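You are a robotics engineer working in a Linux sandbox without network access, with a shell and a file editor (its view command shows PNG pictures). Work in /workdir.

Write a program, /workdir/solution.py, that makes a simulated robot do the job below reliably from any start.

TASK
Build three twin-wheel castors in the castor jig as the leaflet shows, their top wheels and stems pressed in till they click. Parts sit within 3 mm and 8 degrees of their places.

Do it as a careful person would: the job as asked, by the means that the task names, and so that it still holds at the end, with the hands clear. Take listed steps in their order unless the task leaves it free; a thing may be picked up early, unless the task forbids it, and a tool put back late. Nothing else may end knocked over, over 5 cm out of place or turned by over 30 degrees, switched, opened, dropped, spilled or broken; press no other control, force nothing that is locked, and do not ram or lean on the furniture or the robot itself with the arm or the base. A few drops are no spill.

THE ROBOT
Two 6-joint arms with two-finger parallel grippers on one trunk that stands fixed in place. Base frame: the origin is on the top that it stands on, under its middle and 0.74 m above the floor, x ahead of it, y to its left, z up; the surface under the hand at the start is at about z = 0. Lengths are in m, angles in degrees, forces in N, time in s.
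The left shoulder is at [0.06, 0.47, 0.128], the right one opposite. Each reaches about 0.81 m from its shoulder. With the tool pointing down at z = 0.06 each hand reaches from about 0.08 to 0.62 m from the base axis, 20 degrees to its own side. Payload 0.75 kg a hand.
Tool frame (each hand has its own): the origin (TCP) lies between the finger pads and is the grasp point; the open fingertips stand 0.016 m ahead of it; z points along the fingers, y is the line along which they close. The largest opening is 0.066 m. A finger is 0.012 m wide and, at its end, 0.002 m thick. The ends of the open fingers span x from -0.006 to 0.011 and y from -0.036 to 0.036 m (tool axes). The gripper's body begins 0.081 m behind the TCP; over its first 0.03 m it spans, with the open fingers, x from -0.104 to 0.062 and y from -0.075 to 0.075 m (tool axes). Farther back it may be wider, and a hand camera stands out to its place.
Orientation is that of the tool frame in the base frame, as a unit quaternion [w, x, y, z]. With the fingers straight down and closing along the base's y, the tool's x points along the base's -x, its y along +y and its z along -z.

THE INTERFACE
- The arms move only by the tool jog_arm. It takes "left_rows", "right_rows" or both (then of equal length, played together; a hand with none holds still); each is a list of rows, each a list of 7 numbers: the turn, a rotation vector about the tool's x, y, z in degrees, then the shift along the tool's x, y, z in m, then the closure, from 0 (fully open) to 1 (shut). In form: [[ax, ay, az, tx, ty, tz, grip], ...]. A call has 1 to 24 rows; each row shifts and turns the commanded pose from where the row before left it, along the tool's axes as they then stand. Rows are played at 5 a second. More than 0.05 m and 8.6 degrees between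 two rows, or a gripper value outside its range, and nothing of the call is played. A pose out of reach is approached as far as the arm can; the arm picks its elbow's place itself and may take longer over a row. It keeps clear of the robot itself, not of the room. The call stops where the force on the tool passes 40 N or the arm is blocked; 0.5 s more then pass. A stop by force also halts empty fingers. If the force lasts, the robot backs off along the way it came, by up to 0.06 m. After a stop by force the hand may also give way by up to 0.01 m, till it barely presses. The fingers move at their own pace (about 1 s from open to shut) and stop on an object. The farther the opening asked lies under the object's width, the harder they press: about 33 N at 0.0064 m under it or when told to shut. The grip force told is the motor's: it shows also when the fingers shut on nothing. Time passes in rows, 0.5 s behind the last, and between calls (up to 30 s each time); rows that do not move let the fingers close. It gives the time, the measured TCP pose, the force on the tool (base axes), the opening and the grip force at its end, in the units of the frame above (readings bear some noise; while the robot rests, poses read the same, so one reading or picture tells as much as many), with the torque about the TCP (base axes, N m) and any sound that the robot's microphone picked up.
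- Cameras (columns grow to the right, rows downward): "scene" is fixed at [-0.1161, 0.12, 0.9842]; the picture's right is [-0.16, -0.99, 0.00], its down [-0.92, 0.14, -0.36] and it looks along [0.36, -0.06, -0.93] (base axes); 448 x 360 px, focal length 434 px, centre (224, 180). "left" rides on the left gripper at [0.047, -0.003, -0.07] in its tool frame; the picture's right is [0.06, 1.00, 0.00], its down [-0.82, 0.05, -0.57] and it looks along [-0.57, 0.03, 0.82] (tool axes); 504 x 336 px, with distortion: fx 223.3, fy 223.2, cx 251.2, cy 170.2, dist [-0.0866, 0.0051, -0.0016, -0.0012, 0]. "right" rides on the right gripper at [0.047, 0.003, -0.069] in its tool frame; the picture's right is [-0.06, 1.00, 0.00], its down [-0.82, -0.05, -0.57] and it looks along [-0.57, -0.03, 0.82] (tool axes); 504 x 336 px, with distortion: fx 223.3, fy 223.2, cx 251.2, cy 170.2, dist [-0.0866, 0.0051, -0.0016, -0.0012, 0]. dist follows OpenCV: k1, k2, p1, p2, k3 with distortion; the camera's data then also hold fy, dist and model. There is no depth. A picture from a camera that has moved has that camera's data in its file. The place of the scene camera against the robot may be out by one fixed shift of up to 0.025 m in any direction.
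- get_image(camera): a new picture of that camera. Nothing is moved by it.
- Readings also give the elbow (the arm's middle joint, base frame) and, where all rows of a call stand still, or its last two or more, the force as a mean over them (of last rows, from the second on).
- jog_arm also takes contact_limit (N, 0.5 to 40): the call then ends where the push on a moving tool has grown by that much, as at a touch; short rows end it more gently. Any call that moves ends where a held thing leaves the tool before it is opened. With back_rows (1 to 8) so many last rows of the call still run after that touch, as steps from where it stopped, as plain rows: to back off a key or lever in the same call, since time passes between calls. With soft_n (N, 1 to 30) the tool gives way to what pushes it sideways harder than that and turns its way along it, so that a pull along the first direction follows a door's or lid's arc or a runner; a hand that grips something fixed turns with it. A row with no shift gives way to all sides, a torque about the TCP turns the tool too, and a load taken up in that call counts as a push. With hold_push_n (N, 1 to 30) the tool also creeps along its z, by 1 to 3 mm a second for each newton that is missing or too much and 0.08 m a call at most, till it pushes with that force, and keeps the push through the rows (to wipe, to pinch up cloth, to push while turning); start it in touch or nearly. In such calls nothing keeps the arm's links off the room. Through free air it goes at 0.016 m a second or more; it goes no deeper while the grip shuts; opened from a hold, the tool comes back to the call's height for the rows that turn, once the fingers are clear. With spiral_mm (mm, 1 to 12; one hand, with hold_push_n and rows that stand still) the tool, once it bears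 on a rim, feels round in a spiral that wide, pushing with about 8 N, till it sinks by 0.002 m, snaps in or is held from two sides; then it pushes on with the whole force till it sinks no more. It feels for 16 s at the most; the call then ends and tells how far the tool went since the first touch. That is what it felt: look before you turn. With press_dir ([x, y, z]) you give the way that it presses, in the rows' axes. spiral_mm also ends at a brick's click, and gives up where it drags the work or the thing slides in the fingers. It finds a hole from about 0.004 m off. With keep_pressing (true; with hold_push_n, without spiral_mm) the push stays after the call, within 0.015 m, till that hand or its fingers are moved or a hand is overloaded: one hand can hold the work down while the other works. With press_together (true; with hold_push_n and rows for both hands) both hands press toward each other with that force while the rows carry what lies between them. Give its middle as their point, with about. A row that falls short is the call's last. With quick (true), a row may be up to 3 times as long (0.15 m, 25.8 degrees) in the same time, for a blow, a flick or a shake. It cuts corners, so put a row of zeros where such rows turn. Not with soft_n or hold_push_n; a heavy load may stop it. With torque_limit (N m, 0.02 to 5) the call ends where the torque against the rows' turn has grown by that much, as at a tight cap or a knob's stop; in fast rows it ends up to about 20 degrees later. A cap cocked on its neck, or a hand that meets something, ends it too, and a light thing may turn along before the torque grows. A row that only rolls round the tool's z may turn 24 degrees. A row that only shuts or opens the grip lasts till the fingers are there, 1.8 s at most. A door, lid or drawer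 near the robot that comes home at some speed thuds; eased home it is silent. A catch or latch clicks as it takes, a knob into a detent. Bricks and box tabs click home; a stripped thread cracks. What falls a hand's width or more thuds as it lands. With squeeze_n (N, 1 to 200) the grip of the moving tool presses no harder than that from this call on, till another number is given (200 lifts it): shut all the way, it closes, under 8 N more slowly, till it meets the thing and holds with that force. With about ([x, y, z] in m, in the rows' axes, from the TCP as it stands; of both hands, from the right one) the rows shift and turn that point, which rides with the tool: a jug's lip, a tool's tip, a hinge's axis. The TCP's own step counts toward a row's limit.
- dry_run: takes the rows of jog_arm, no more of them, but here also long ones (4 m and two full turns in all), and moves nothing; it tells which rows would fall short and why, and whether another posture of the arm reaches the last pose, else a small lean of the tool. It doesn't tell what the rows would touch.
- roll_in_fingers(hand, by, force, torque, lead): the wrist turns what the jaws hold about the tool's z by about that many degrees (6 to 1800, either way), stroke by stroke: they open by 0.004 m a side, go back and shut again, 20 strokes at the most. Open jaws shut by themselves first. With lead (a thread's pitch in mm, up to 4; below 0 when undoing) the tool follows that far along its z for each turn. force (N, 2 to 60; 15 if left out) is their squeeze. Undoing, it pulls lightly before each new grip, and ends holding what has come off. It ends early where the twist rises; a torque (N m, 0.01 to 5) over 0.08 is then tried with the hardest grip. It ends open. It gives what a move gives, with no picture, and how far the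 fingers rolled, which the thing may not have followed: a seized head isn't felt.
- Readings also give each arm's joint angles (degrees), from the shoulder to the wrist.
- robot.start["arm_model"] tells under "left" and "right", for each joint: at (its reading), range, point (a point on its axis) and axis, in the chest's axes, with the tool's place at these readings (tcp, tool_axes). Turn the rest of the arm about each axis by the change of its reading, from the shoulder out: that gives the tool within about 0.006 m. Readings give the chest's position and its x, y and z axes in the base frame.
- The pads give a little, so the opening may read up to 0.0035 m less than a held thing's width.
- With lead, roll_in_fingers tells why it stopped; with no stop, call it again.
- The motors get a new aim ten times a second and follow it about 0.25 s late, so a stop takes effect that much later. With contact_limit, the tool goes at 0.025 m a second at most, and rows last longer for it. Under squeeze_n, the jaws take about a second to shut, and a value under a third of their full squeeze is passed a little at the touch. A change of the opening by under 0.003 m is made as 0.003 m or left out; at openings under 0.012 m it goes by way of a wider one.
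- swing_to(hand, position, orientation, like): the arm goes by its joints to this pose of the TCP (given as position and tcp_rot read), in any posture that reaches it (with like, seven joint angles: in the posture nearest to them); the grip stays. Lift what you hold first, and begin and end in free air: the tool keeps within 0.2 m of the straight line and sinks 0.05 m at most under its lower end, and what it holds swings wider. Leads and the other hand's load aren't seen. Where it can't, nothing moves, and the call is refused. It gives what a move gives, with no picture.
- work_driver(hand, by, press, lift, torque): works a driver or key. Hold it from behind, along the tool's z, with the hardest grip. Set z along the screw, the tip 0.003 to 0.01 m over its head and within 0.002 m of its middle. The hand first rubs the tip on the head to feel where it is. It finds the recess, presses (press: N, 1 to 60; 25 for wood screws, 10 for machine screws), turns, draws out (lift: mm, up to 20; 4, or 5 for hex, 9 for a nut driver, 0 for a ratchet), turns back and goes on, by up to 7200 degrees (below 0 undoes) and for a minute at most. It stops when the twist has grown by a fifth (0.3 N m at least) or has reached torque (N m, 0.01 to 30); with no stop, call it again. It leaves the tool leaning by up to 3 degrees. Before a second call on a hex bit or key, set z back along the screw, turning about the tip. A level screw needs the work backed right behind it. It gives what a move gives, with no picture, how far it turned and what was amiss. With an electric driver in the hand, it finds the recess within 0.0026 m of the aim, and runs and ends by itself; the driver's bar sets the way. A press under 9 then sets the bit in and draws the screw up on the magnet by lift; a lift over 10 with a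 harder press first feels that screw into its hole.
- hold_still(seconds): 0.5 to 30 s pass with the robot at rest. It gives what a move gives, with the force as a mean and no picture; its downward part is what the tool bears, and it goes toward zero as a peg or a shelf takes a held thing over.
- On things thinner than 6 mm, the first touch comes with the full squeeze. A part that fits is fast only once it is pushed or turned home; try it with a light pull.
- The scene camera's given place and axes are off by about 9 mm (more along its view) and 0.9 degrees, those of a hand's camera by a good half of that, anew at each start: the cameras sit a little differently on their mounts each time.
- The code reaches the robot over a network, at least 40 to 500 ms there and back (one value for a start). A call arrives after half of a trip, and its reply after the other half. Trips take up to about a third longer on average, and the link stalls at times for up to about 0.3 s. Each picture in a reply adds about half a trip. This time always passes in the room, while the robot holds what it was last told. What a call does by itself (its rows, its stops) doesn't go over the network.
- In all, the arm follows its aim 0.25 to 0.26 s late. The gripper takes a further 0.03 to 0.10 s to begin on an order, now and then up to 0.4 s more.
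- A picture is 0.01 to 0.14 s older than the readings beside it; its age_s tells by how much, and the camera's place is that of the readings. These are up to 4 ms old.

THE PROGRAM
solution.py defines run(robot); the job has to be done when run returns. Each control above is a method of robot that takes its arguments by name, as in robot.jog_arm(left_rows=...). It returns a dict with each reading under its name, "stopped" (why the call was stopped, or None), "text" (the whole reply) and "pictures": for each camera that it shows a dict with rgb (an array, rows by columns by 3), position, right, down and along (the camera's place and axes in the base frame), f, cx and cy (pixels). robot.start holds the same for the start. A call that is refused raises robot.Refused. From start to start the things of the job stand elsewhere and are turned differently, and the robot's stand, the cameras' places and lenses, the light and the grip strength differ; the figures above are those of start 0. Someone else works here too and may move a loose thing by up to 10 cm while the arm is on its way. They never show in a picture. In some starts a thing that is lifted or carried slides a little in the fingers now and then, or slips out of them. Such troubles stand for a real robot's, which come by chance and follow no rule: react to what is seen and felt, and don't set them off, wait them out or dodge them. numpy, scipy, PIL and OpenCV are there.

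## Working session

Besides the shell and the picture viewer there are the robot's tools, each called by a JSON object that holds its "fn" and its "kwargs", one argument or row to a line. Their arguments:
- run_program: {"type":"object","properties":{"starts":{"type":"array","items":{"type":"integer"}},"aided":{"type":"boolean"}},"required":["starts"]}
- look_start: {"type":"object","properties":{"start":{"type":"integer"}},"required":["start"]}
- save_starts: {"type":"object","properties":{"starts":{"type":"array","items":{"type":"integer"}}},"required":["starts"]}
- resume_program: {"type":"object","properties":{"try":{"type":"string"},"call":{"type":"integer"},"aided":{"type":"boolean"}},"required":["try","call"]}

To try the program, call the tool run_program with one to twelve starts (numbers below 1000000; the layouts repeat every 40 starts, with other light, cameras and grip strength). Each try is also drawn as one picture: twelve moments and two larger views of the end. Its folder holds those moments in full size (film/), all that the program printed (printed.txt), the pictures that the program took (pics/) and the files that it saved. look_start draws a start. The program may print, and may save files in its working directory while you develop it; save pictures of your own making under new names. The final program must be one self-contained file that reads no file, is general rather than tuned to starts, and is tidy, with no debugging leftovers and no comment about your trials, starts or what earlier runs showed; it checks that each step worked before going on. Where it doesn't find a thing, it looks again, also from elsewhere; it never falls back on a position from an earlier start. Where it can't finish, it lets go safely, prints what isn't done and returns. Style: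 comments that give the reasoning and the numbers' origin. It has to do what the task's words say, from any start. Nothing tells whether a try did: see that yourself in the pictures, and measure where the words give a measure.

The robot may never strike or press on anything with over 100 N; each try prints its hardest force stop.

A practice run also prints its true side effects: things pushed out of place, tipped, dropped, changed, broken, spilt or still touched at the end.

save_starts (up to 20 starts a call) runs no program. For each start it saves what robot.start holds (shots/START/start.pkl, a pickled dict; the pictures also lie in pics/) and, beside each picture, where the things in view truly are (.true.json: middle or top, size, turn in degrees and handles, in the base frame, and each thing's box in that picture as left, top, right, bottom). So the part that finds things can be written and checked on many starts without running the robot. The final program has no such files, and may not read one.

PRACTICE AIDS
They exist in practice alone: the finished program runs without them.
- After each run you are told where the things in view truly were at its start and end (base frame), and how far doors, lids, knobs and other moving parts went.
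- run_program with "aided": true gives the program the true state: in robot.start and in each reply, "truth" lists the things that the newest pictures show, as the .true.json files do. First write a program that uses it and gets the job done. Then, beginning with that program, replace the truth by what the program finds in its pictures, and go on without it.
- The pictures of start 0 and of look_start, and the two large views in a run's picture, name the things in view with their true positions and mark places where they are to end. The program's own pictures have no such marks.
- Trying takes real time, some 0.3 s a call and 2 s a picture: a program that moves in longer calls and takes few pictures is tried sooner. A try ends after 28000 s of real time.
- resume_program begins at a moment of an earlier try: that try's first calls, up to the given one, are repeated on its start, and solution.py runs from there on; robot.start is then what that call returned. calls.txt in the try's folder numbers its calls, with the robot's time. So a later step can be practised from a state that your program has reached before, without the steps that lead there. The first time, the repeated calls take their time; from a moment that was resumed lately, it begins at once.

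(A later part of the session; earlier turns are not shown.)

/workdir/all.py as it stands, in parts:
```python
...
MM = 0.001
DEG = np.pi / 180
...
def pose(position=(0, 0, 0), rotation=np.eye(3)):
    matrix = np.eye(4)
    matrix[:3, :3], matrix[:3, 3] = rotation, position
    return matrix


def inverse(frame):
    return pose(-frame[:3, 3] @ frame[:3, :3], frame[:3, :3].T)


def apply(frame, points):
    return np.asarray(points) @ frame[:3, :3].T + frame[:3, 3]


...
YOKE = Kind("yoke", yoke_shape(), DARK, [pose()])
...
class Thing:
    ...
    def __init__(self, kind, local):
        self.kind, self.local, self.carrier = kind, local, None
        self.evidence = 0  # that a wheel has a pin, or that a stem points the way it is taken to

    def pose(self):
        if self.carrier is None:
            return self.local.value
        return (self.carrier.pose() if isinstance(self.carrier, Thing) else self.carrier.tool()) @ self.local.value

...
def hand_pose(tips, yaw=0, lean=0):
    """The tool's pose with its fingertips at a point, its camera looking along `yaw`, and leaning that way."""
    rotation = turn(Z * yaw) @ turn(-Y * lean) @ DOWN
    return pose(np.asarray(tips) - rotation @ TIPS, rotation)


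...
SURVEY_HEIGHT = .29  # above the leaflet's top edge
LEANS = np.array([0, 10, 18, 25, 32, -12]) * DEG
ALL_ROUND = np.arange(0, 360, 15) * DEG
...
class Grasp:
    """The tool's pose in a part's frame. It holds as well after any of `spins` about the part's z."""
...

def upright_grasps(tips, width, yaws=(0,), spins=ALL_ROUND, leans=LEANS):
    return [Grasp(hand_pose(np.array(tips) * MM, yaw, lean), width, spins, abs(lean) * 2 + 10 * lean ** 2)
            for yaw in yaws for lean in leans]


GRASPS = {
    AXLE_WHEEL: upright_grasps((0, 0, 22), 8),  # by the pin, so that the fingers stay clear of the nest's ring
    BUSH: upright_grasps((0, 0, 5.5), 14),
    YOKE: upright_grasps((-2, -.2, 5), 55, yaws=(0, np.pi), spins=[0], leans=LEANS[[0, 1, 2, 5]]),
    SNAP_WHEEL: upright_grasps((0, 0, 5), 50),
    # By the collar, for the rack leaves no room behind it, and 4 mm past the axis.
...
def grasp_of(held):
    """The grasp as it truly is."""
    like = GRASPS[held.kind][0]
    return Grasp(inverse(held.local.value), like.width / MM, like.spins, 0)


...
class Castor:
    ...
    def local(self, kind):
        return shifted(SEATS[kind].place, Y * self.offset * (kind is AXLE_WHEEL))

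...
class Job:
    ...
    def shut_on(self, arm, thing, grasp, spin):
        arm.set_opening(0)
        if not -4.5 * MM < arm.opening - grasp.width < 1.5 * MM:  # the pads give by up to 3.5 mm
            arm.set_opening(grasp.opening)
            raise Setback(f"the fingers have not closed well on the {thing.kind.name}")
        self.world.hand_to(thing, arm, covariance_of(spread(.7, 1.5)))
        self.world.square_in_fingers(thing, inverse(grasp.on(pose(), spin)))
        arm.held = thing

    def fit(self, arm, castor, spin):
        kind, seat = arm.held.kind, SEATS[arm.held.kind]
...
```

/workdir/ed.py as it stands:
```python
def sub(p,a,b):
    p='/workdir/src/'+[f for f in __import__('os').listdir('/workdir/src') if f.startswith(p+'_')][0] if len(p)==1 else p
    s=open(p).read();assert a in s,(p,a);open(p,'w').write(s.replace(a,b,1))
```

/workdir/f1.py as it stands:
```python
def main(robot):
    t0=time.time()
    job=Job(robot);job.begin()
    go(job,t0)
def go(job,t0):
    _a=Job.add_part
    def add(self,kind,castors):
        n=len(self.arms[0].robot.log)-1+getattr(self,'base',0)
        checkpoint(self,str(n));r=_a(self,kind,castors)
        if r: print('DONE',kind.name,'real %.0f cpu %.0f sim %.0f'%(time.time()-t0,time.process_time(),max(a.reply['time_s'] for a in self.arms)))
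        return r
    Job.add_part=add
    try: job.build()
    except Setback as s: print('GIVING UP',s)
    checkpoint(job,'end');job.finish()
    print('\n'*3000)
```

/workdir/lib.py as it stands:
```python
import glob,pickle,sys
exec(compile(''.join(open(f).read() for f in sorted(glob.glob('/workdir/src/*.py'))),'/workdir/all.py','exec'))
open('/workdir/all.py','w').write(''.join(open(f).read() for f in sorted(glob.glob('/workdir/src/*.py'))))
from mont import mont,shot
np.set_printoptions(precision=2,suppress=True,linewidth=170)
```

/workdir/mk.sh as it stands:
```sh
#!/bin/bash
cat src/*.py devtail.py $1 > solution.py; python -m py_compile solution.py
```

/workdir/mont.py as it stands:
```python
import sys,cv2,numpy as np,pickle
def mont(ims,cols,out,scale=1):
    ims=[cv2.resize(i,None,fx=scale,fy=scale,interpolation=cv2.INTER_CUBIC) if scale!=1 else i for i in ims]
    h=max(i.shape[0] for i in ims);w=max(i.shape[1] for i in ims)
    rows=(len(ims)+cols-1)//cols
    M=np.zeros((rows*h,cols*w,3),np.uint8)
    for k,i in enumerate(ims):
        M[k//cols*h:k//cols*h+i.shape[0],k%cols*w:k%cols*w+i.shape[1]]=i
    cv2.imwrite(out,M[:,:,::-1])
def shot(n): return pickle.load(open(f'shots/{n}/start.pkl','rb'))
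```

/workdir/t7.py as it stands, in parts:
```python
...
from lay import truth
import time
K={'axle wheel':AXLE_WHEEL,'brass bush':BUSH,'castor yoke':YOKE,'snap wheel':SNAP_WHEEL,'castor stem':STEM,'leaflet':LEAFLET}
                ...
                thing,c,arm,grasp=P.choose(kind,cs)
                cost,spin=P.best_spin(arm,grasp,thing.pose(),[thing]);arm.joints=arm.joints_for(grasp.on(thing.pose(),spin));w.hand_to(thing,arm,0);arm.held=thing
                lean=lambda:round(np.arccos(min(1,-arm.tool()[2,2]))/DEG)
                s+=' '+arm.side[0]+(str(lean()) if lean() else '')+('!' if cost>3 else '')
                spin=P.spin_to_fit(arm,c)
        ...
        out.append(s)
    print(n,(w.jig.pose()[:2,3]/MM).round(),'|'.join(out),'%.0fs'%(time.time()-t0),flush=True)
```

```bash
cd /workdir && python - <<'EOF'
from ed import sub
sub('i','[0, 10, 18, 25, 32, -12]','[0, 10, 18, 25, 32, -12, -22]')
sub('i','''def upright_grasps(tips, width, yaws=(0,), spins=ALL_ROUND, leans=LEANS):
    return [Grasp(hand_pose(np.array(tips) * MM, yaw, lean), width, spins, abs(lean) * 2 + 10 * lean ** 2)
            for yaw in yaws for lean in leans]''','''def upright_grasps(tips, width, yaws=(0,), spins=ALL_ROUND):
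    return [Grasp(hand_pose(np.array(tips) * MM, yaw * DEG, lean), width, spins, abs(lean) * 2 + 10 * lean ** 2)
            for yaw in yaws for lean in LEANS]''')
sub('i','''    YOKE: upright_grasps((-2, -.2, 5), 55, yaws=(0, np.pi), spins=[0], leans=LEANS[[0, 1, 2, 5]]),''','''    # Between the round guard and one of the two flats that lie opposite it.
    YOKE: upright_grasps((-2, -.2, 5), 55, (0, 180), [0]) + upright_grasps((-7.5, -1.5, 5), 40.4, (-79, 101), [0]),''')
sub('i','''    like = GRASPS[held.kind][0]
    return Grasp(inverse(held.local.value), like.width / MM, like.spins, 0)''','''    return Grasp(inverse(held.local.value), held.grasp.width / MM, held.grasp.spins, 0)''')
sub('j','''        arm.held = thing

    def fit''','''        arm.held, thing.grasp = thing, grasp

    def fit''')
sub('g','''self.kind, self.local, self.carrier = kind, local, None''','''self.kind, self.local, self.carrier, self.grasp = kind, local, None, None''')
sub('/workdir/t7.py','arm.held=thing\n','arm.held=thing;thing.grasp=grasp\n')
sub('/workdir/t7.py',"s+=' '+arm.side[0]+","s+=' '+arm.side[0]+('x' if abs(grasp.width-.0404)<1e-5 else '')+")
sub('/workdir/t7.py',"'|'.join(out)","'|'.join(out[2:3] if os.environ.get('Y') else out)")
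sub('/workdir/t7.py',"import time","import time,os")
EOF
export OMP_NUM_THREADS=1 Y=1; (timeout 570 python t7.py $(seq 0 19) > o1.txt 2>&1 &  timeout 570 python t7.py $(seq 20 39) > o2.txt 2>&1; wait); cat o1.txt o2.txt
```

```text
0 [305.  -1.]  l>L lx>M lx18>R 7s
1 [255.  50.]  l>M l>R l>L 6s
2 [ 305. -101.]  l>L lx>T r>M l>T r>R 6s
3 [305.  -1.]  l>L l>M l>T r>R 6s
4 [305.  99.]  l>L l>M l10>R 7s
5 [305.  -1.]  l>L l>M lx18>R 6s
6 [255. -50.]  l>L l>M lx>T r>R 6s
7 [255. -50.]  l>L l>M lx18>R 9s
8 [255. -50.]  l>L l>M lx10>T r>R 9s
9 [205.  -0.]  l>L l>M lx10>R 6s
10 [305.  -1.]  l>M lx12>L lx18>R 6s
11 [305. 100.]  l>L l>M lx>R 6s
12 [255. -50.]  l>L l>M lx>T r>R 9s
13 [305.  -1.]  l>L l>M lx18>R 6s
14 [255. 100.]  l>L l>M l>R 9s
15 [305.  -1.]  l>M l>L lx>T r>R 6s
16 [305.  -1.]  l>L l>M l10>T r>R 7s
17 [305.  -1.]  l>L l>M lx22>T r>R 10s
18 [ 305. -101.]  l>L r18>R lx18>M 7s
19 [305.  -1.]  l>L l>M lx18>R 8s
20 [305.  49.]  l>L l>M l10>R 9s
21 [ 305. -101.]  l>L rx10>M lx>T r>R 9s
22 [ 305. -101.]  l>L l>T r>M l>T r>R 7s
23 [ 305. -101.]  l>L rx10>R lx18>M 7s
24 [255.  50.]  l>M l>L l>R 8s
25 [305. -51.]  l>L l10>M rx18>R 7s
26 [305.  -1.]  l>L l>M lx18>R 8s
27 [305.  -1.]  l>L l>M lx18>R 7s
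28 [ 305. -101.]  l>L lx18>M l>T r>R 7s
29 [305. -51.]  l>L l18>M lx>T r>R 6s
30 no stems
31 [ 305. -101.]  l>L l>T r>R lx18>M 7s
32 [305.  49.]  l>L l>M l10>R 7s
33 [305. -51.]  l>L l10>M lx>T r>R 8s
34 [ 305. -100.]  l>L lx>T r>M l18>T r>R 7s
35 [ 305. -101.]  l>L rx18>M lx>T r>R 7s
36 [305.  99.]  l>M l>L l25>R 5s
37 [ 305. -101.]  l>L r18>R lx18>M 7s
38 [305. -51.]  l>L l10>M l>T r>R 5s
39 [ 305. -101.]  l>L r18>M lx>T r>R 9s
```

```bash
cd /workdir && ./mk.sh f1.py
```

```text
(no output)
```

{"fn": "run_program", "kwargs": {
  "starts": [0,2],
  "aided": true
}}

```text
start 0: the program ran to its end; ended at 638 s after 453 calls; force stops 0; side effects: cj stem2 is still touched; picture: runs/020_start0/film.png
truly, at the start (base frame, m): axle wheel middle [0.135, 0.007, 0.021], turned -167.0 degrees; brass bush middle [0.218, -0.043, 0.008], turned 101.0 degrees; castor yoke middle [0.349, 0.171, 0.008], turned -78.0 degrees; axle wheel middle [0.373, 0.031, 0.021], turned -169.0 degrees; brass bush middle [0.14, 0.089, 0.008], turned 93.0 degrees; castor yoke middle [0.401, 0.266, 0.008], turned -125.0 degrees; axle wheel middle [0.245, 0.323, 0.021], turned 21.0 degrees; brass bush middle [0.217, 0.266, 0.008], turned 86.0 degrees; castor yoke middle [0.352, 0.425, 0.008], turned -111.0 degrees; snap wheel middle [0.374, -0.074, 0.008], turned 71.0 degrees; castor stem middle [0.237, -0.215, 0.021], turned -90.0 degrees; snap wheel middle [0.102, -0.23, 0.008], turned 166.0 degrees; castor stem middle [0.237, -0.261, 0.021], turned -90.0 degrees; snap wheel middle [0.351, -0.219, 0.008], turned -122.0 degrees; castor stem middle [0.237, -0.306, 0.021], turned -90.0 degrees; leaflet middle [0.586, 0.045, 0.133], turned -86.0 degrees
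truly, at the end (base frame, m): axle wheel middle [0.306, -0.085, 0.033], turned 180.0 degrees; brass bush middle [0.306, -0.085, 0.035], turned 100.0 degrees; castor yoke middle [0.294, -0.08, 0.035], turned -116.0 degrees; castor yoke middle [0.291, -0.001, 0.035], turned -90.0 degrees; axle wheel middle [0.305, -0.001, 0.033], turned 7.0 degrees; castor yoke middle [0.291, 0.085, 0.035], turned -92.0 degrees; snap wheel middle [0.306, -0.085, 0.052], turned 102.0 degrees; castor stem middle [0.237, -0.215, 0.021], turned -90.0 degrees; snap wheel middle [0.305, -0.001, 0.052], turned 153.0 degrees; castor stem middle [0.237, -0.261, 0.021], turned -90.0 degrees; snap wheel middle [0.305, 0.084, 0.052], turned -106.0 degrees; castor stem middle [0.242, -0.509, 0.292], turned -90.0 degrees

start 2: the program ran to its end; ended at 945 s after 625 calls; force stops 0; side effects: none; picture: runs/020_start2/film.png
truly, at the start (base frame, m): axle wheel middle [0.303, 0.25, 0.021], turned 115.0 degrees; castor yoke middle [0.388, 0.091, 0.008], turned -103.0 degrees; axle wheel middle [0.513, 0.122, 0.021], turned 23.0 degrees; castor yoke middle [0.387, 0.199, 0.008], turned -105.0 degrees; axle wheel middle [0.232, 0.08, 0.021], turned 136.0 degrees; castor yoke middle [0.398, 0.324, 0.008], turned -49.0 degrees; snap wheel middle [0.4, -0.119, 0.008], turned -105.0 degrees; castor stem middle [0.237, -0.315, 0.021], turned -90.0 degrees; snap wheel middle [0.228, -0.202, 0.008], turned 7.0 degrees; castor stem middle [0.237, -0.361, 0.021], turned -90.0 degrees; snap wheel middle [0.08, -0.202, 0.008], turned 25.0 degrees; castor stem middle [0.237, -0.406, 0.021], turned -90.0 degrees; leaflet middle [0.587, -0.153, 0.133], turned -89.0 degrees
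truly, at the end (base frame, m): axle wheel middle [0.306, -0.016, 0.033], turned 97.0 degrees; brass bush middle [0.306, -0.186, 0.035], turned 112.0 degrees; castor yoke middle [0.294, -0.012, 0.035], turned -111.0 degrees; axle wheel middle [0.306, -0.1, 0.033], turned -23.0 degrees; brass bush middle [0.306, -0.016, 0.035], turned -89.0 degrees; castor yoke middle [0.293, -0.185, 0.035], turned -94.0 degrees; axle wheel middle [0.306, -0.185, 0.033], turned 104.0 degrees; castor yoke middle [0.293, -0.1, 0.035], turned -93.0 degrees; snap wheel middle [0.306, -0.185, 0.052], turned -106.0 degrees; castor stem middle [0.252, 0.0, 0.017], turned -96.0 degrees; snap wheel middle [0.306, -0.016, 0.052], turned 51.0 degrees; castor stem middle [0.267, -0.165, 0.034], turned -94.0 degrees; snap wheel middle [0.306, -0.1, 0.052], turned -6.0 degrees; castor stem middle [0.266, -0.08, 0.034], turned -92.0 degrees
```

```bash
cd /workdir; cat > sm.sh <<'EOF'
#!/bin/bash
for r in "$@"; do d=$(ls -d runs/$r*|head -1); echo "## $d"; grep -v '^$' $d/printed.txt | grep -v '^    steer\|^  look\|^CHECK' | cut -c1-220; done
EOF
chmod +x sm.sh; ./sm.sh 020 021
```

```text
## runs/020_start0
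== plan axle wheel [140.67  13.05] right right 0 0.8s call 27
DONE axle wheel real 85 cpu 10 sim 101
== plan axle wheel [241.13 332.3 ] middle left 0 0.5s call 49
DONE axle wheel real 117 cpu 12 sim 134
== plan axle wheel [377.69  42.47] left left 0 0.3s call 70
DONE axle wheel real 141 cpu 14 sim 163
== plan bush [215.26 274.31] left left 0 0.8s call 94
DONE bush real 169 cpu 17 sim 190
== plan bush [224.37 -34.95] right right 0 0.7s call 115
DONE bush real 199 cpu 20 sim 225
== plan bush [143.23  93.74] middle left 0 0.4s call 138
DONE bush real 233 cpu 22 sim 261
== plan yoke [358.3  432.64] left left 0 0.5s call 163
DONE yoke real 263 cpu 24 sim 292
== plan yoke [410.48 271.94] middle left 14 0.3s call 186
DONE yoke real 296 cpu 27 sim 324
== plan yoke [362.22 185.56] right left 15 0.1s call 209
Setback: the yoke has not gone in.
DONE yoke real 356 cpu 30 sim 378
== plan top wheel [381.56 -61.73] right right 0 0.8s call 253
DONE top wheel real 396 cpu 32 sim 416
== plan top wheel [ 114.05 -225.41] middle right 0 0.6s call 279
DONE top wheel real 434 cpu 34 sim 450
== plan top wheel [ 362.06 -207.88] left right 2 0.2s call 305
DONE top wheel real 472 cpu 36 sim 484
== plan stem [ 250.51 -296.61] right right 0 0.1s call 331
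Setback: the stem has not gone in.
Setback: the stem has not gone in.
Setback: the stem has not gone in.
Setback: the stem has not gone in.
Setback: the stem has not gone in.
Setback: the stem has not gone in.
Setback: the stem has not gone in.
Setback: the stem has not gone in.
Setback: the stem has not gone in.
GIVING UP the stem has not gone in
Not done: the stem of the left castor.
Not done: the stem of the middle castor.
Not done: the stem of the right castor.
## ls: cannot access 'runs/021*': No such file or directory
grep: /printed.txt: No such file or directory
```

```bash
cd /workdir && cat > sm.sh <<'EOF'
#!/bin/bash
# short summary: plans are folded into one line
for r in "$@"; do for d in runs/$r*; do echo "## $d"; grep -v '^$' $d/printed.txt | grep -v '^    \|^  look\|^CHECK' | sed -E 's/^== plan (...)[a-z ]*\[.*\] (.)[a-z]* (.)[a-z]* ([0-9?]+) .*call ([0-9]+)/\1:\3\4>\2@\5/; s/^DONE.*sim ([0-9]+)/✓/; s/Setback: the //' | cut -c1-200 | tr '\n' ' '; echo; done; done
EOF
./sm.sh 020_start2; grep -v '^$' runs/020_start0/printed.txt | sed -n '/call 209/,/call 279/p' | cut -c1-150
```

```text
## runs/020_start2
axl:l0>l@27 ✓ axl:r1>r@54 ✓ axl:l2>m@81 ✓ bus:r0>r@101 ✓ bus:r0>m@127 ✓ bus:l0>l@152 ✓ yok:l0>l@176 ✓ yok:l16>m@202 ✓ yok:l0>r@225 yok:r0>r@243 ✓ top:r0>r@265 ✓ top:r0>m@289 ✓ top:r0>l@315 ✓ ste:r0>r@338 stem has not clicked. stem has not clicked. stem has not clicked. stem has not clicked. ✓ ste:r0>m@473 ✓ ste:r0>l@515 fingers have not closed well on the stem. fingers have not closed well on the stem. fingers have not closed well on the stem. fingers have not closed well on the stem. fingers have not closed well on the stem. fingers have not closed well on the stem. fingers have not closed well on the stem. fingers have not closed well on the stem. fingers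 have not closed well on the stem. GIVING UP the fingers have not closed well on the stem Not done: the stem of the left castor. 
== plan yoke [362.22 185.56] right left 15 0.1s call 209
  look 210 left ji le to yo to 
    steer 212 [-0.2 -0.3 -0.7 -0.2 -0.3 -0.4] 34 push 0 [-5.0, 4.1, -1.2] z 18.3 x 355.0 
    steer 213 [ 0.9  0.   1.   0.4  0.  -0.1] 134 push 0 [-4.7, 4.7, 3.1] z 6.1 x 356.2 
  look 214 left ji le to yo to 
  look 217 left ji le yo* to held [ 0.5  0.1  0.2 -0.   0.4 -0.7] 39.0
CHECKPOINT 217 call 217
  look 219 left ji le to yo* to ax* held [ 0.   0.   0.  -0.  -0.1 -0. ] 39.0
    steer 220 [-0.1  0.2  1.8  0.5  0.2 -0. ] 0134 push 0 [-4.6, 10.7, -0.2] z 58.8 x 312.6 
    steer 221 [ 0.1  0.5 -1.6  1.   0.3 -0.1] 134 push 0 [-9.4, 21.2, -2.9] z 55.3 x 312.8 
    steer 222 [ 0.2  0.6  0.2 -0.1 -0.1  0. ] 1234 push 0 [10.4, -22.5, 0.1] z 57.1 x 312.9 
    steer 223 [ 0.4  0.3 -1.2  0.5  0.   0.2] 134 push 0 [-7.3, 14.3, -1.1] z 50.4 x 313.1 
    steer 224 [ 1.2 -1.4  2.7  0.1 -0.1  0.2] 234 push 0 [2.3, -5.1, 3.3] z 47.6 x 313.9 
    steer 225 [ 1.2 -0.3  2.3  0.3 -0.1  0.1] 234 push 0 [3.2, -7.3, 3.3] z 44.5 x 313.8 
    steer 226 [ 1.1 -0.2  4.4  0.2  0.2  0.3] 134 push 0 [-3.7, 7.2, 2.9] z 43.4 x 313.7 
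    steer 227 [ 1.  -0.4  5.4  0.2  0.4  0.2] 134 push 0 [5.8, -11.9, 10.1] z 43.3 x 313.6 
    steer 228 [ 1.3 -0.7  5.7 -0.5 -0.1  0.3] 012345 push 1 [8.4, -18.0, 5.2] z 43.5 x 314.0 
    steer 229 [ 1.2 -0.8  5.3 -0.4 -0.4 -0.2] 012345 push 3 [-2.1, 5.8, 8.8] z 43.3 x 313.8 
    steer 230 [ 1.2 -1.2  5.4 -0.6 -0.2 -0. ] 012345 push 4 [4.8, -9.6, 14.5] z 43.2 x 313.9 
Setback: the yoke has not gone in.
CHECKPOINT 232 call 232
  look 234 left ji le to yo* to held [ 0.  0. -0. -0. -0.  0.] 39.0
    steer 235 [-0.5  0.7 -2.   0.7  0.4 -0.1] 134 push 0 [-7.0, 15.4, -1.3] z 54.9 x 312.2 
    steer 236 [ 0.8 -1.5  1.8 -0.1 -0.  -0.1] 134 push 0 [10.5, -23.6, 1.6] z 58.8 x 313.5 
    steer 237 [-1.1  1.2 -4.1  1.   0.6 -0.1] 134 push 0 [-9.6, 19.7, -3.8] z 52.8 x 311.6 
    steer 238 [ 0.4 -0.1  2.   0.3  0.1 -0. ] 134 push 0 [9.0, -21.1, 0.7] z 58.9 x 313.1 
    steer 239 [-0.3  0.6 -2.6  0.6  0.3 -0.1] 134 push 0 [-0.6, 1.6, 1.3] z 54.3 x 312.4 
    steer 240 [-0.   0.4  0.3  0.4  0.2 -0. ] 134 push 0 [-0.4, 1.1, -5.8] z 57.3 x 312.7 
    steer 241 [-0.3 -0.4 -0.8  0.7  0.5  0. ] 134 push 0 [-10.8, 20.8, -3.1] z 50.9 x 312.3 
    steer 242 [ 0.3  1.   0.9 -0.  -0.2  0.2] 1234 push 0 [6.0, -12.6, -2.6] z 46.4 x 313.0 
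    steer 243 [ 0.  -1.1  3.6 -0.4 -0.   0.2] 134 push 0 [-1.2, 1.5, 2.1] z 44.5 x 312.7 
    steer 244 [-0.4  0.1  0.6  0.1  0.2  0.2] 134 push 0 [-1.5, 2.2, 1.4] z 39.6 x 312.3 
    steer 245 [ 0.3 -0.8  2.4  0.2  0.1  0.2] 134 push 0 [-2.2, 3.8, 1.5] z 36.5 x 313.0 
    steer 246 [ 0.4 -0.1  1.9  0.2  0.1  0.3] 134 push 0 [0.1, -1.6, 3.1] z 32.9 x 313.0 
    steer 247 [ 0.3 -1.7  1.2  0.2  0.4  0.3] 134 push 0 [-6.2, 13.6, -0.2] z 28.7 x 313.0 
    steer 248 [ 0.3 -1.2  1.6  0.3  0.3  0.3] 234 push 0 [2.6, -6.9, 5.0] z 27.0 x 313.0 
  look 252 left ji le to yo* st to st ax* 
DONE yoke real 356 cpu 30 sim 378
CHECKPOINT 252 call 252
== plan top wheel [381.56 -61.73] right right 0 0.8s call 253
  look 255 right ji le ax* to to 
    steer 257 [ 0.4 -0.3  0.4 -0.5  0.4  0.2] 0134 push 0 [-7.8, -10.0, 0.3] z 5.2 x 381.9 
  look 258 right ji le to 
  look 261 right ji le ax* to* held [-0.8  0.   0.1 -0.1  0.1  0. ] 48.3
CHECKPOINT 261 call 261
  look 263 right ji le ax* to yo* to* held [-0.   0.   0.1 -0.  -0.2  0. ] 48.3
    steer 264 [ 1.2  0.8  1.5 -0.4 -0.2  0.2] 134 push 0 [-1.9, -0.6, 2.9] z 58.7 x 314.1 
    steer 265 [-1.  -1.6 -1.7 -1.2  0.5  0.2] 134 push 0 [-4.7, -7.4, -0.5] z 55.6 x 312.0 
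    steer 266 [-0.3  0.7 -0.5 -0.5  0.3  0.1] 0134 push 0 [2.4, 5.5, -2.9] z 56.7 x 312.6 
    steer 267 [ 1.9 -0.3  2.  -0.   0.1 -0.1] 234 push 0 [6.6, 11.5, -0.9] z 53.2 x 314.9 
    steer 268 [ 1.   0.8  4.8  0.9 -0.1 -0.3] 234 push 0 [5.1, 8.0, 0.8] z 52.5 x 313.9 
    steer 269 [ 0.5  0.5  4.9  0.7 -0.4 -0. ] 012345 push 2 [-4.8, -8.4, 6.9] z 51.9 x 313.4 
    steer 270 [-0.1 -0.6 -1.1 -0.   0.1 -0. ] 012345 push 3 [1.8, 0.4, 5.9] z 45.3 x 312.9 
    steer 271 [ 0.   0.2  0.8  0.  -0.1  0. ] 012345 push 4 [0.9, 2.1, 9.9] z 45.1 x 312.9 
    steer 272 [ 0.1  0.2  1.   0.2 -0.1  0. ] 012345 push 8 [1.0, 2.8, 15.1] z 45.1 x 313.0 
    steer 273 [-0.1 -0.1  0.9  0.2 -0.2  0.1] 012345 push 12 [0.1, 0.3, 15.8] z 45.0 x 313.0 
    steer 274 [-0.2 -0.1 -0.1  0.1 -0.2  0.1] 012345 push 16 [3.2, 4.6, 19.4] z 43.9 x 312.7 snap
  look 278 right ji le ax* to yo* to* 
DONE top wheel real 396 cpu 32 sim 416
CHECKPOINT 278 call 278
== plan top wheel [ 114.05 -225.41] middle right 0 0.6s call 279
```

View /workdir/runs/020_start2/film.png

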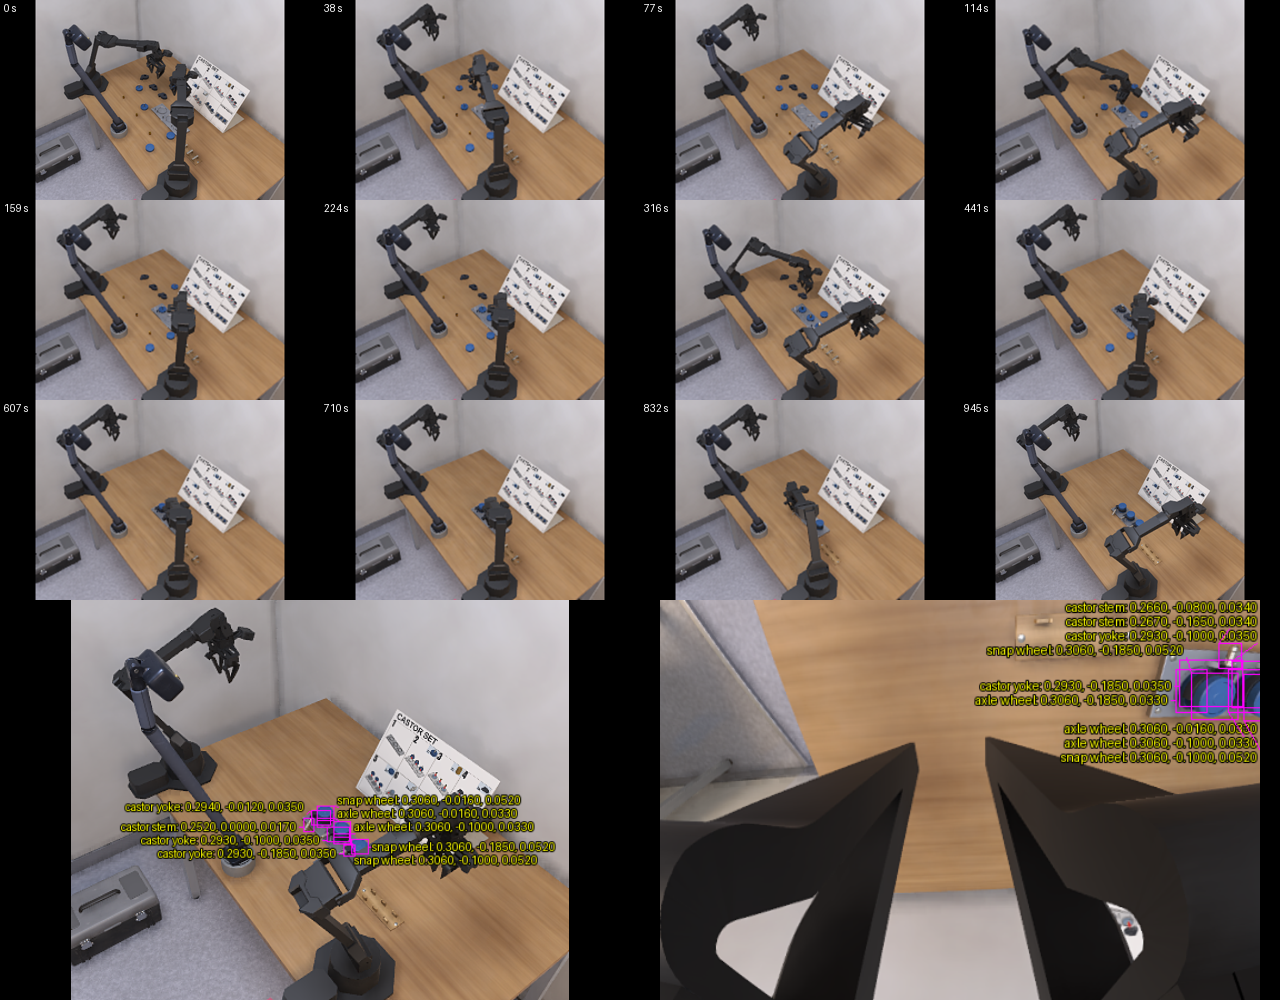

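```bash
cd /workdir && cat > tt.py <<'EOF'
# tt.py RUN from to x y [radius]: truth near a place, printed where it changes
import sys,pickle,glob,numpy as np
run=sys.argv[1];a,b=map(int,sys.argv[2:4]);c=np.array(list(map(float,sys.argv[4:6])));R=float(sys.argv[6]) if len(sys.argv)>6 else 42
log=pickle.load(open(sorted(glob.glob(f'runs/{run}*'))[0]+'/log.pkl','rb'));last={}
for n in range(a,min(b,len(log))):
    s=''
    for t in log[n][2].get('truth') or []:
        p=np.array(t['centre'])*1000
        if np.linalg.norm(p[:2]-c-(np.array([-45,18]) if 'stem' in t['name'] else 0))<R:
            k=t['name'].split()[t['name'].startswith(('castor','brass'))][:2];v='%d %d %d y%d t%d'%(*p.round(),t['yaw'],t['tilt'])
            if last.get(k)!=v: s+=' | '+k+' '+v
            last[k]=v
    if s: print(n,log[n][0][:3],s)
EOF
cat > pp.sh <<'EOF'
#!/bin/bash
# pp.sh RUN from to
grep -v '^$' $(ls -d runs/$1*|head -1)/printed.txt | awk -v a=$2 -v b=$3 '($1=="steer"||$1=="look"){n=$2} n>=a&&n<=b' | grep -v CHECK | sed -E 's/ +/ /g; s/\[ /[/g; s/steer //' | cut -c1-140
EOF
chmod +x pp.sh; python tt.py 020_start0 250 453 305 -85; ./pp.sh 020_start0 331 368;  python tt.py 020_start2 310 600 305 -16; ./pp.sh 020_start2 515 548
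```

```text
250 jog  | ax 305 -85 33 y-179 t0 | bu 305 -85 35 y101 t0 | yo 292 -86 35 y-89 t90
262 jog  | sn 305 -84 73 y103 t0
263 get  | sn 305 -83 73 y103 t0
264 jog  | sn 307 -84 66 y103 t0
265 jog  | sn 305 -86 63 y103 t1
266 jog  | sn 305 -84 64 y103 t1
267 jog  | sn 307 -85 61 y103 t0
268 jog  | ax 306 -85 33 y-179 t0 | bu 306 -85 35 y101 t0 | yo 292 -85 35 y-89 t90 | sn 306 -84 60 y103 t1
269 jog  | bu 306 -84 35 y101 t0 | yo 293 -85 35 y-89 t90 | sn 306 -85 59 y103 t1
270 jog  | ax 305 -85 33 y-179 t0 | bu 305 -85 35 y101 t0 | yo 292 -85 35 y-89 t90 | sn 305 -85 53 y103 t0
271 jog  | ax 306 -85 33 y-179 t0 | sn 306 -85 53 y103 t0
272 jog  | sn 306 -85 52 y103 t0
274 jog  | ax 305 -85 33 y-179 t0 | sn 306 -85 51 y103 t0
275 jog  | yo 292 -86 35 y-89 t90 | sn 305 -85 52 y103 t0
276 jog  | yo 292 -85 35 y-89 t90
341 jog  | st 239 -67 21 y-89 t98
343 jog  | bu 306 -85 35 y101 t0 | yo 293 -86 35 y-90 t90 | st 248 -69 22 y-89 t99
344 jog  | yo 293 -85 35 y-92 t90 | st 248 -68 24 y-89 t99
345 jog  | ax 306 -85 33 y180 t0 | bu 306 -85 36 y101 t0 | yo 294 -85 35 y-95 t90 | sn 306 -85 52 y102 t0 | st 249 -66 25 y-89 t98
346 jog  | bu 306 -85 35 y100 t0 | yo 294 -81 35 y-113 t90 | st 261 -69 27 y-90 t99
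348 jog  | st 261 -68 26 y-89 t98
349 jog  | st 260 -68 26 y-89 t98
350 jog  | st 261 -68 26 y-89 t98
352 jog  | st 242 -68 25 y-89 t98
353 jog  | st 242 -68 24 y-89 t98
355 jog  | st 251 -68 25 y-90 t99
356 jog  | st 256 -67 26 y-90 t99
357 jog  | yo 294 -81 35 y-114 t90 | st 261 -67 26 y-89 t98
358 jog  | st 260 -67 26 y-89 t98
359 jog  | yo 294 -80 35 y-115 t90 | st 260 -66 26 y-89 t99
360 jog  | st 260 -66 26 y-89 t98
362 jog  | st 260 -67 26 y-89 t98
363 jog  | st 242 -69 25 y-89 t98
364 jog  | st 242 -67 24 y-89 t98
366 jog  | st 250 -68 25 y-90 t99
367 jog  | st 255 -68 25 y-90 t99
368 jog  | st 260 -66 25 y-89 t99
369 jog  | st 260 -66 25 y-89 t98
370 jog  | st 261 -65 25 y-89 t99
372 jog  | st 261 -65 25 y-89 t98
374 jog  | st 241 -67 24 y-89 t98
375 jog  | st 242 -67 24 y-89 t98
377 jog  | st 251 -67 25 y-90 t99
378 jog  | st 258 -68 25 y-89 t98
379 jog  | st 260 -67 25 y-89 t99
381 jog  | st 260 -67 24 y-89 t98
385 jog  | st 241 -66 25 y-89 t98
386 jog  | st 242 -69 24 y-89 t98
388 jog  | st 250 -67 25 y-90 t99
389 jog  | st 256 -68 25 y-90 t99
390 jog  | st 261 -66 25 y-89 t98
392 jog  | st 261 -65 25 y-89 t99
393 jog  | yo 294 -80 35 y-116 t90 | st 261 -65 26 y-89 t99
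395 jog  | st 261 -65 26 y-89 t98
396 jog  | st 241 -68 25 y-89 t99
397 jog  | st 242 -66 25 y-89 t98
399 jog  | st 250 -69 25 y-90 t99
400 jog  | st 249 -68 24 y-90 t99
401 jog  | st 255 -67 25 y-90 t99
402 jog  | st 260 -67 25 y-90 t98
403 jog  | st 260 -67 25 y-89 t98
404 jog  | st 260 -66 25 y-89 t98
408 jog  | st 243 -66 24 y-89 t99
409 jog  | st 242 -66 24 y-89 t98
411 jog  | st 250 -66 25 y-90 t99
412 jog  | st 250 -69 24 y-90 t99
413 jog  | st 251 -66 24 y-90 t99
415 jog  | st 250 -69 23 y-90 t99
416 jog  | st 250 -66 25 y-90 t99
417 jog  | st 256 -68 25 y-90 t99
418 jog  | st 260 -68 25 y-89 t98
419 jog  | st 260 -67 25 y-89 t98
420 jog  | st 260 -66 25 y-89 t98
424 jog  | st 242 -68 24 y-89 t98
425 jog  | st 243 -67 25 y-89 t98
426 get  | st 242 -67 25 y-89 t98
427 jog  | st 249 -69 22 y-90 t98
428 jog  | st 251 -68 25 y-90 t99
429 jog  | st 256 -66 25 y-90 t98
430 jog  | st 260 -67 25 y-89 t99
431 jog  | st 260 -66 24 y-89 t99
432 jog  | st 260 -67 24 y-90 t98
436 jog  | st 243 -66 25 y-89 t98
437 jog  | st 241 -69 25 y-89 t99
439 jog  | st 250 -66 26 y-90 t99
441 jog  | st 250 -69 24 y-90 t99
442 jog  | st 249 -68 24 y-90 t99
443 jog  | st 250 -67 24 y-90 t99
444 jog  | st 255 -69 24 y-90 t99
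445 jog  | st 260 -66 24 y-90 t99
447 jog  | st 260 -66 25 y-89 t99
448 jog  | st 260 -66 25 y-89 t98
451 jog  | st 241 -69 24 y-89 t99
 look 332 right ji st st st 
 334 [-0.3 -0.1 -0.8 -0. 0.1 -0.8] 1234 push 0 [0.6, -0.3, 3.5] z 16.7 x 249.7 
 look 335 right ji st st st 
 336 [0.9 0.9 0.8 -0. 0.4 -0.8] 234 push 0 [-5.0, -3.2, -0.4] z 18.3 x 250.9 
 337 [0.5 0.4 0.9 -0.1 0.5 -0.7] 34 push 0 [-1.7, 0.1, -0.9] z 18.4 x 250.4 
 look 340 right ji st st st* held [4.4 0.2 -8.6 0.2 8.8 -0.6] 14.4
 look 342 right ji le yo* to* held [0. -0. -0. 0. 0. -0.] 14.1
 343 [-1.9 -0.5 -2.6 -0. -0.5 -0.2] 0134 push 0 [1.8, 5.2, -4.5] z 32.5 x 269.4 
 344 [-1. -0. -0.7 0.5 -0.6 -0.2] 0134 push 0 [3.0, 8.1, -3.3] z 34.3 x 270.3 
 345 [-4.6 1.9 0.4 1.4 0.1 0.4] 01345 push 0 [1.6, 9.5, -3.1] z 35.4 x 271.2 
 346 [5.7 -0.9 2.7 0.3 -0.1 -0.7] 012345 push 1 [-4.8, -8.3, -0.1] z 37.7 x 282.4 
 347 [-3.7 -1. 2.6 0.4 -0.2 -0.9] 0134 push 0 [-6.2, -8.8, 6.5] z 37.6 x 282.7 
 348 [-4. 0.1 1.8 -0.3 0.1 0.1] 012345 push 1 [-10.4, -13.0, 3.3] z 36.8 x 282.3 
 349 [-4.1 0.3 1.8 -0.3 0.3 0.4] 012345 push 3 [-12.0, -12.6, 3.7] z 36.8 x 282.2 
 350 [-4. 0.3 1.8 -0.2 0.4 -0. ] 012345 push 4 [-14.7, -14.3, 4.6] z 36.8 x 282.3 
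Setback: the stem has not gone in.
 look 354 right ji le to* held [0. -0. -0. -0. 0. -0.] 14.1
 355 [1.4 -0.5 0.3 0.9 -0.4 -0.8] 0134 push 0 [-1.6, -2.4, 1.7] z 35.3 x 272.7 
 356 [-0.3 0.5 1.8 -1.9 -0.6 -0.6] 1234 push 0 [-4.9, -8.1, 0.9] z 36.8 x 277.8 
 357 [-1.1 1.3 1.5 -1. 0.1 -0. ] 01345 push 0 [-4.1, -4.6, 3.9] z 36.5 x 282.2 
 358 [-4.2 1.3 1.3 -1. 0.2 0.1] 0134 push 0 [-5.1, -3.9, 2.8] z 36.4 x 282.1 
 359 [-4.2 1.6 1.4 0.1 -0.2 0.5] 012345 push 1 [0.4, 10.2, -1.7] z 36.5 x 282.1 
 360 [-4.4 1.8 1.5 -0. -0.1 0.5] 012345 push 3 [-8.9, -4.7, 3.6] z 36.5 x 281.9 
 361 [-4.4 1.9 1.5 0.1 -0. 0.5] 012345 push 4 [-10.2, -4.7, 5.0] z 36.5 x 281.9 
Setback: the stem has not gone in.
 look 365 right ji le to* held [0. -0. -0. -0. 0. -0.] 14.1
 366 [0. -0.1 0.3 0.9 -0.3 -0.3] 0345 push 0 [-2.9, -2.1, -1.7] z 35.3 x 271.4 
 367 [-0.2 0.3 1.1 -2.4 -0.3 -0.3] 1234 push 0 [-4.8, -8.1, 0.0] z 36.1 x 276.7 
 368 [-0.2 1.5 1.3 -1.4 -0.3 0.1] 01345 push 0 [-2.4, -4.1, 1.0] z 36.3 x 282.0 
310 jog  | ax 305 -16 33 y98 t0 | yo 293 -17 35 y-89 t90 | bu 306 -16 35 y-84 t0
324 jog  | sn 304 -16 73 y52 t1
326 jog  | sn 306 -15 67 y52 t1
327 jog  | sn 306 -16 61 y52 t1
328 jog  | ax 305 -16 34 y99 t2 | yo 292 -18 36 y-89 t90 | bu 305 -17 36 y-84 t2 | sn 305 -17 56 y52 t2
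329 jog  | ax 306 -16 33 y98 t0 | yo 293 -17 35 y-90 t90 | bu 306 -16 35 y-84 t0 | sn 306 -16 53 y52 t1
330 jog  | sn 306 -16 53 y52 t0
331 jog  | ax 305 -16 33 y98 t0 | sn 306 -16 52 y52 t0
332 jog  | yo 292 -17 35 y-90 t90 | bu 305 -16 35 y-85 t0
333 jog  | sn 305 -16 51 y52 t0
334 jog  | sn 305 -16 52 y52 t0
528 jog  | st 240 -1 31 y-91 t98
530 jog  | yo 293 -16 35 y-91 t90 | bu 306 -16 35 y-87 t0 | st 247 -1 29 y-92 t98 | sn 305 -16 52 y51 t0
531 jog  | ax 306 -16 33 y98 t0 | yo 293 -15 35 y-96 t90 | bu 306 -16 35 y-88 t0 | st 249 0 27 y-91 t98 | sn 306 -16 52 y51 t0
532 jog  | ax 306 -16 33 y98 t1 | yo 294 -15 36 y-96 t89 | bu 306 -16 36 y-87 t1 | sn 306 -16 52 y51 t1
533 jog  | ax 306 -16 33 y97 t0 | yo 294 -12 35 y-110 t90 | bu 306 -16 35 y-88 t0 | st 260 -2 30 y-92 t98 | sn 306 -16 52 y51 t0
534 jog  | yo 294 -12 35 y-111 t90 | bu 306 -16 35 y-89 t0 | st 260 -1 30 y-92 t98
536 jog  | st 252 0 17 y-96 t133
 look 516 right ji st 
 518 [0.8 -0.6 0.2 -0.1 -0.3 -0.1] 01234 push 0 [2.8, 0.1, 2.8] z 17.5 x 243.5 
 look 519 right st 
 520 [-1.6 -0.1 -0.5 -0.2 0.3 -0.4] 34 push 0 [-0.4, -1.1, 1.9] z 16.9 x 241.0 
 521 [-0.6 -0.7 -1.5 -0.4 0.1 -0.2] 34 push 0 [-1.8, -1.8, 2.7] z 15.9 x 241.9 
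 522 [1. 0.3 0.6 -0. -0.5 -0.3] 134 push 0 [6.1, 1.9, -2.8] z 18.0 x 243.6 
 523 [-0.4 -0.7 0.6 -0.1 -0.2 -0.1] 34 push 0 [2.9, 0.3, -2.7] z 18.0 x 242.2 
 524 [0.1 0.3 -0.5 -0. -0.2 -0.4] 134 push 0 [0.6, -1.7, 4.3] z 16.9 x 242.7 
 look 527 right ji st* st held [3.3 1. -5.9 0.6 8.1 0.2] 14.3
 look 529 right ji to* held [0. 0. -0. 0. 0. 0.] 14.3
 530 [-0.1 -0.6 -0. 0.2 -0.3 -0.4] 0134 push 0 [-1.7, -0.8, 2.3] z 34.8 x 266.6 
 531 [-3.6 0.4 -2.5 0.2 -0.2 0.6] 0345 push 0 [-2.2, 0.8, 1.5] z 32.3 x 268.5 
 532 [-5.3 0.7 -2.1 0.5 0.1 0.4] 0134 push 0 [3.4, 15.7, -2.3] z 32.8 x 268.8 
 533 [5.2 -1.6 0.5 -0.1 -0.2 -0.6] 012345 push 1 [-6.7, -14.8, -0.2] z 35.4 x 279.5 
 534 [-2.4 -0.2 0.2 0.3 -0.2 -0.5] 0134 push 0 [-5.5, -9.3, 2.8] z 35.1 x 279.3 
 look 538 right ji le to* 
 look 540 right ji to* 
 541 [0.6 0.5 0.5 -0.3 0.1 -0.1] 134 push 0 [-2.0, -4.6, 2.5] z 42.7 x 249.7 
 542 [0.3 -0.3 -0.6 -1.4 0.5 -0.1] 134 push 0 [-3.0, -9.2, 0.7] z 28.7 x 249.4 
 look 543 right ji to* 
Setback: the fingers have not closed well on the stem.
 look 547 right ji to* 
 548 [0.6 1.8 1.8 -0. 0.2 0.2] 134 push 0 [-2.1, -5.8, 1.5] z 44.0 x 249.6 
```

```bash
cd /workdir && python tt.py 020_start0 330 343 282 -324 20; echo; python tt.py 020_start2 330 530 282 -379 70 | cut -c1-100 | head -0; cat > ts.py <<'EOF'
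# truth of the thing nearest the tool, in the read tool frame
from lib import *
run=sys.argv[1];a,b=map(int,sys.argv[2:4]);key=sys.argv[4]
log=pickle.load(open(sorted(glob.glob(f'runs/{run}*'))[0]+'/log.pkl','rb'))
for n in range(a,b):
    name,k,r=log[n]
    if name!='jog_arm': continue
    s='left' if 'left_rows' in k else 'right';w,*v=r[s+'_tcp_rot'];T=pose(r[s+'_position'],Rotation.from_quat([*v,w]).as_matrix())
    ts=[t for t in r.get('truth',[]) if key in t['name']]
    if not ts: continue
    t=min(ts,key=lambda t:np.linalg.norm(t['centre']-T[:3,3]))
    print(n,len(k[s+'_rows']),'w%.1f'%(r[s+'_grip_width']/MM),np.array(t['centre'])/MM,t['yaw'],t['tilt'],'in tool',(apply(inverse(T),t['centre'])/MM).round(),r.get('heard') or '',r['stopped'] or '')
EOF
python ts.py 020_start0 336 343 stem; python ts.py 020_start2 523 531 stem;  python ts.py 020_start2 341 352 stem; python ts.py 020_start2 476 486 stem; python viz.py 020_start0 335 340 c340 342 c342 c354
```

```text
330 get  | st 237 -306 21 y-90 t90
339 jog  | st 237 -306 47 y-90 t90

336 2 w28.5 [ 237. -306.   21.] -90.0 90 in tool [ 5.  6. 13.]  
337 2 w28.5 [ 237. -306.   21.] -90.0 90 in tool [ 4.  6. 13.]  
338 3 w14.4 [ 237. -306.   21.] -90.0 90 in tool [ 4.  7. 14.]  
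339 7 w14.4 [ 237. -306.   47.] -90.0 90 in tool [ 5.  8. 13.]  
341 14 w14.1 [239. -67.  21.] -89.0 98 in tool [10. 10. 16.]  
523 2 w27.5 [ 237. -315.   21.] -90.0 90 in tool [ 2. -2. 14.]  
524 2 w27.5 [ 237. -315.   21.] -90.0 90 in tool [ 3. -2. 13.]  
525 3 w14.3 [ 237. -314.   21.] -89.0 90 in tool [ 3. -1. 13.]  
526 7 w14.3 [ 237. -315.   46.] -89.0 90 in tool [ 4. -1. 13.]  
528 17 w14.3 [240.  -1.  31.] -91.0 98 in tool [ 2.  1. 13.]  
530 2 w14.3 [247.  -1.  29.] -92.0 98 in tool [ 3.  1. 13.]  
341 2 w27.5 [ 237. -361.   21.] -90.0 90 in tool [ 3. -3. 13.]  
343 2 w27.5 [ 237. -361.   21.] -90.0 90 in tool [ 2. -1. 13.]  
344 3 w14.5 [ 237. -361.   21.] -91.0 90 in tool [ 2. -1. 14.]  
345 7 w14.5 [ 236. -362.   46.] -91.0 90 in tool [ 2. -1. 15.]  
347 13 w14.5 [ 236. -164.   36.] -91.0 90 in tool [ 2. -0. 13.]  
349 2 w14.5 [ 243. -167.   32.] -92.0 91 in tool [ 1. -0. 14.]  
350 2 w14.5 [ 245. -167.   35.] -91.0 91 in tool [ 2. -0. 14.]  
351 2 w14.5 [ 243. -167.   34.] -92.0 90 in tool [ 2. -0. 14.]  
476 2 w28.4 [ 237. -406.   21.] -90.0 90 in tool [ 2. -1. 14.]  
478 3 w14.5 [ 237. -406.   21.] -91.0 90 in tool [ 2. -1. 13.]  
479 7 w14.5 [ 237. -406.   46.] -90.0 90 in tool [ 2. -1. 14.]  
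481 17 w14.5 [237. -83.  33.] -89.0 90 in tool [ 1.  0. 14.]  
483 2 w14.5 [244. -84.  34.] -90.0 90 in tool [ 0. -1. 13.]  
484 2 w14.5 [249. -83.  33.] -91.0 91 in tool [ 1.  0. 14.]  
485 2 w14.5 [250. -82.  33.] -90.0 90 in tool [ 1. -0. 14.]  Exception ignored on flushing sys.stdout:
BrokenPipeError: [Errno 32] Broken pipe
```

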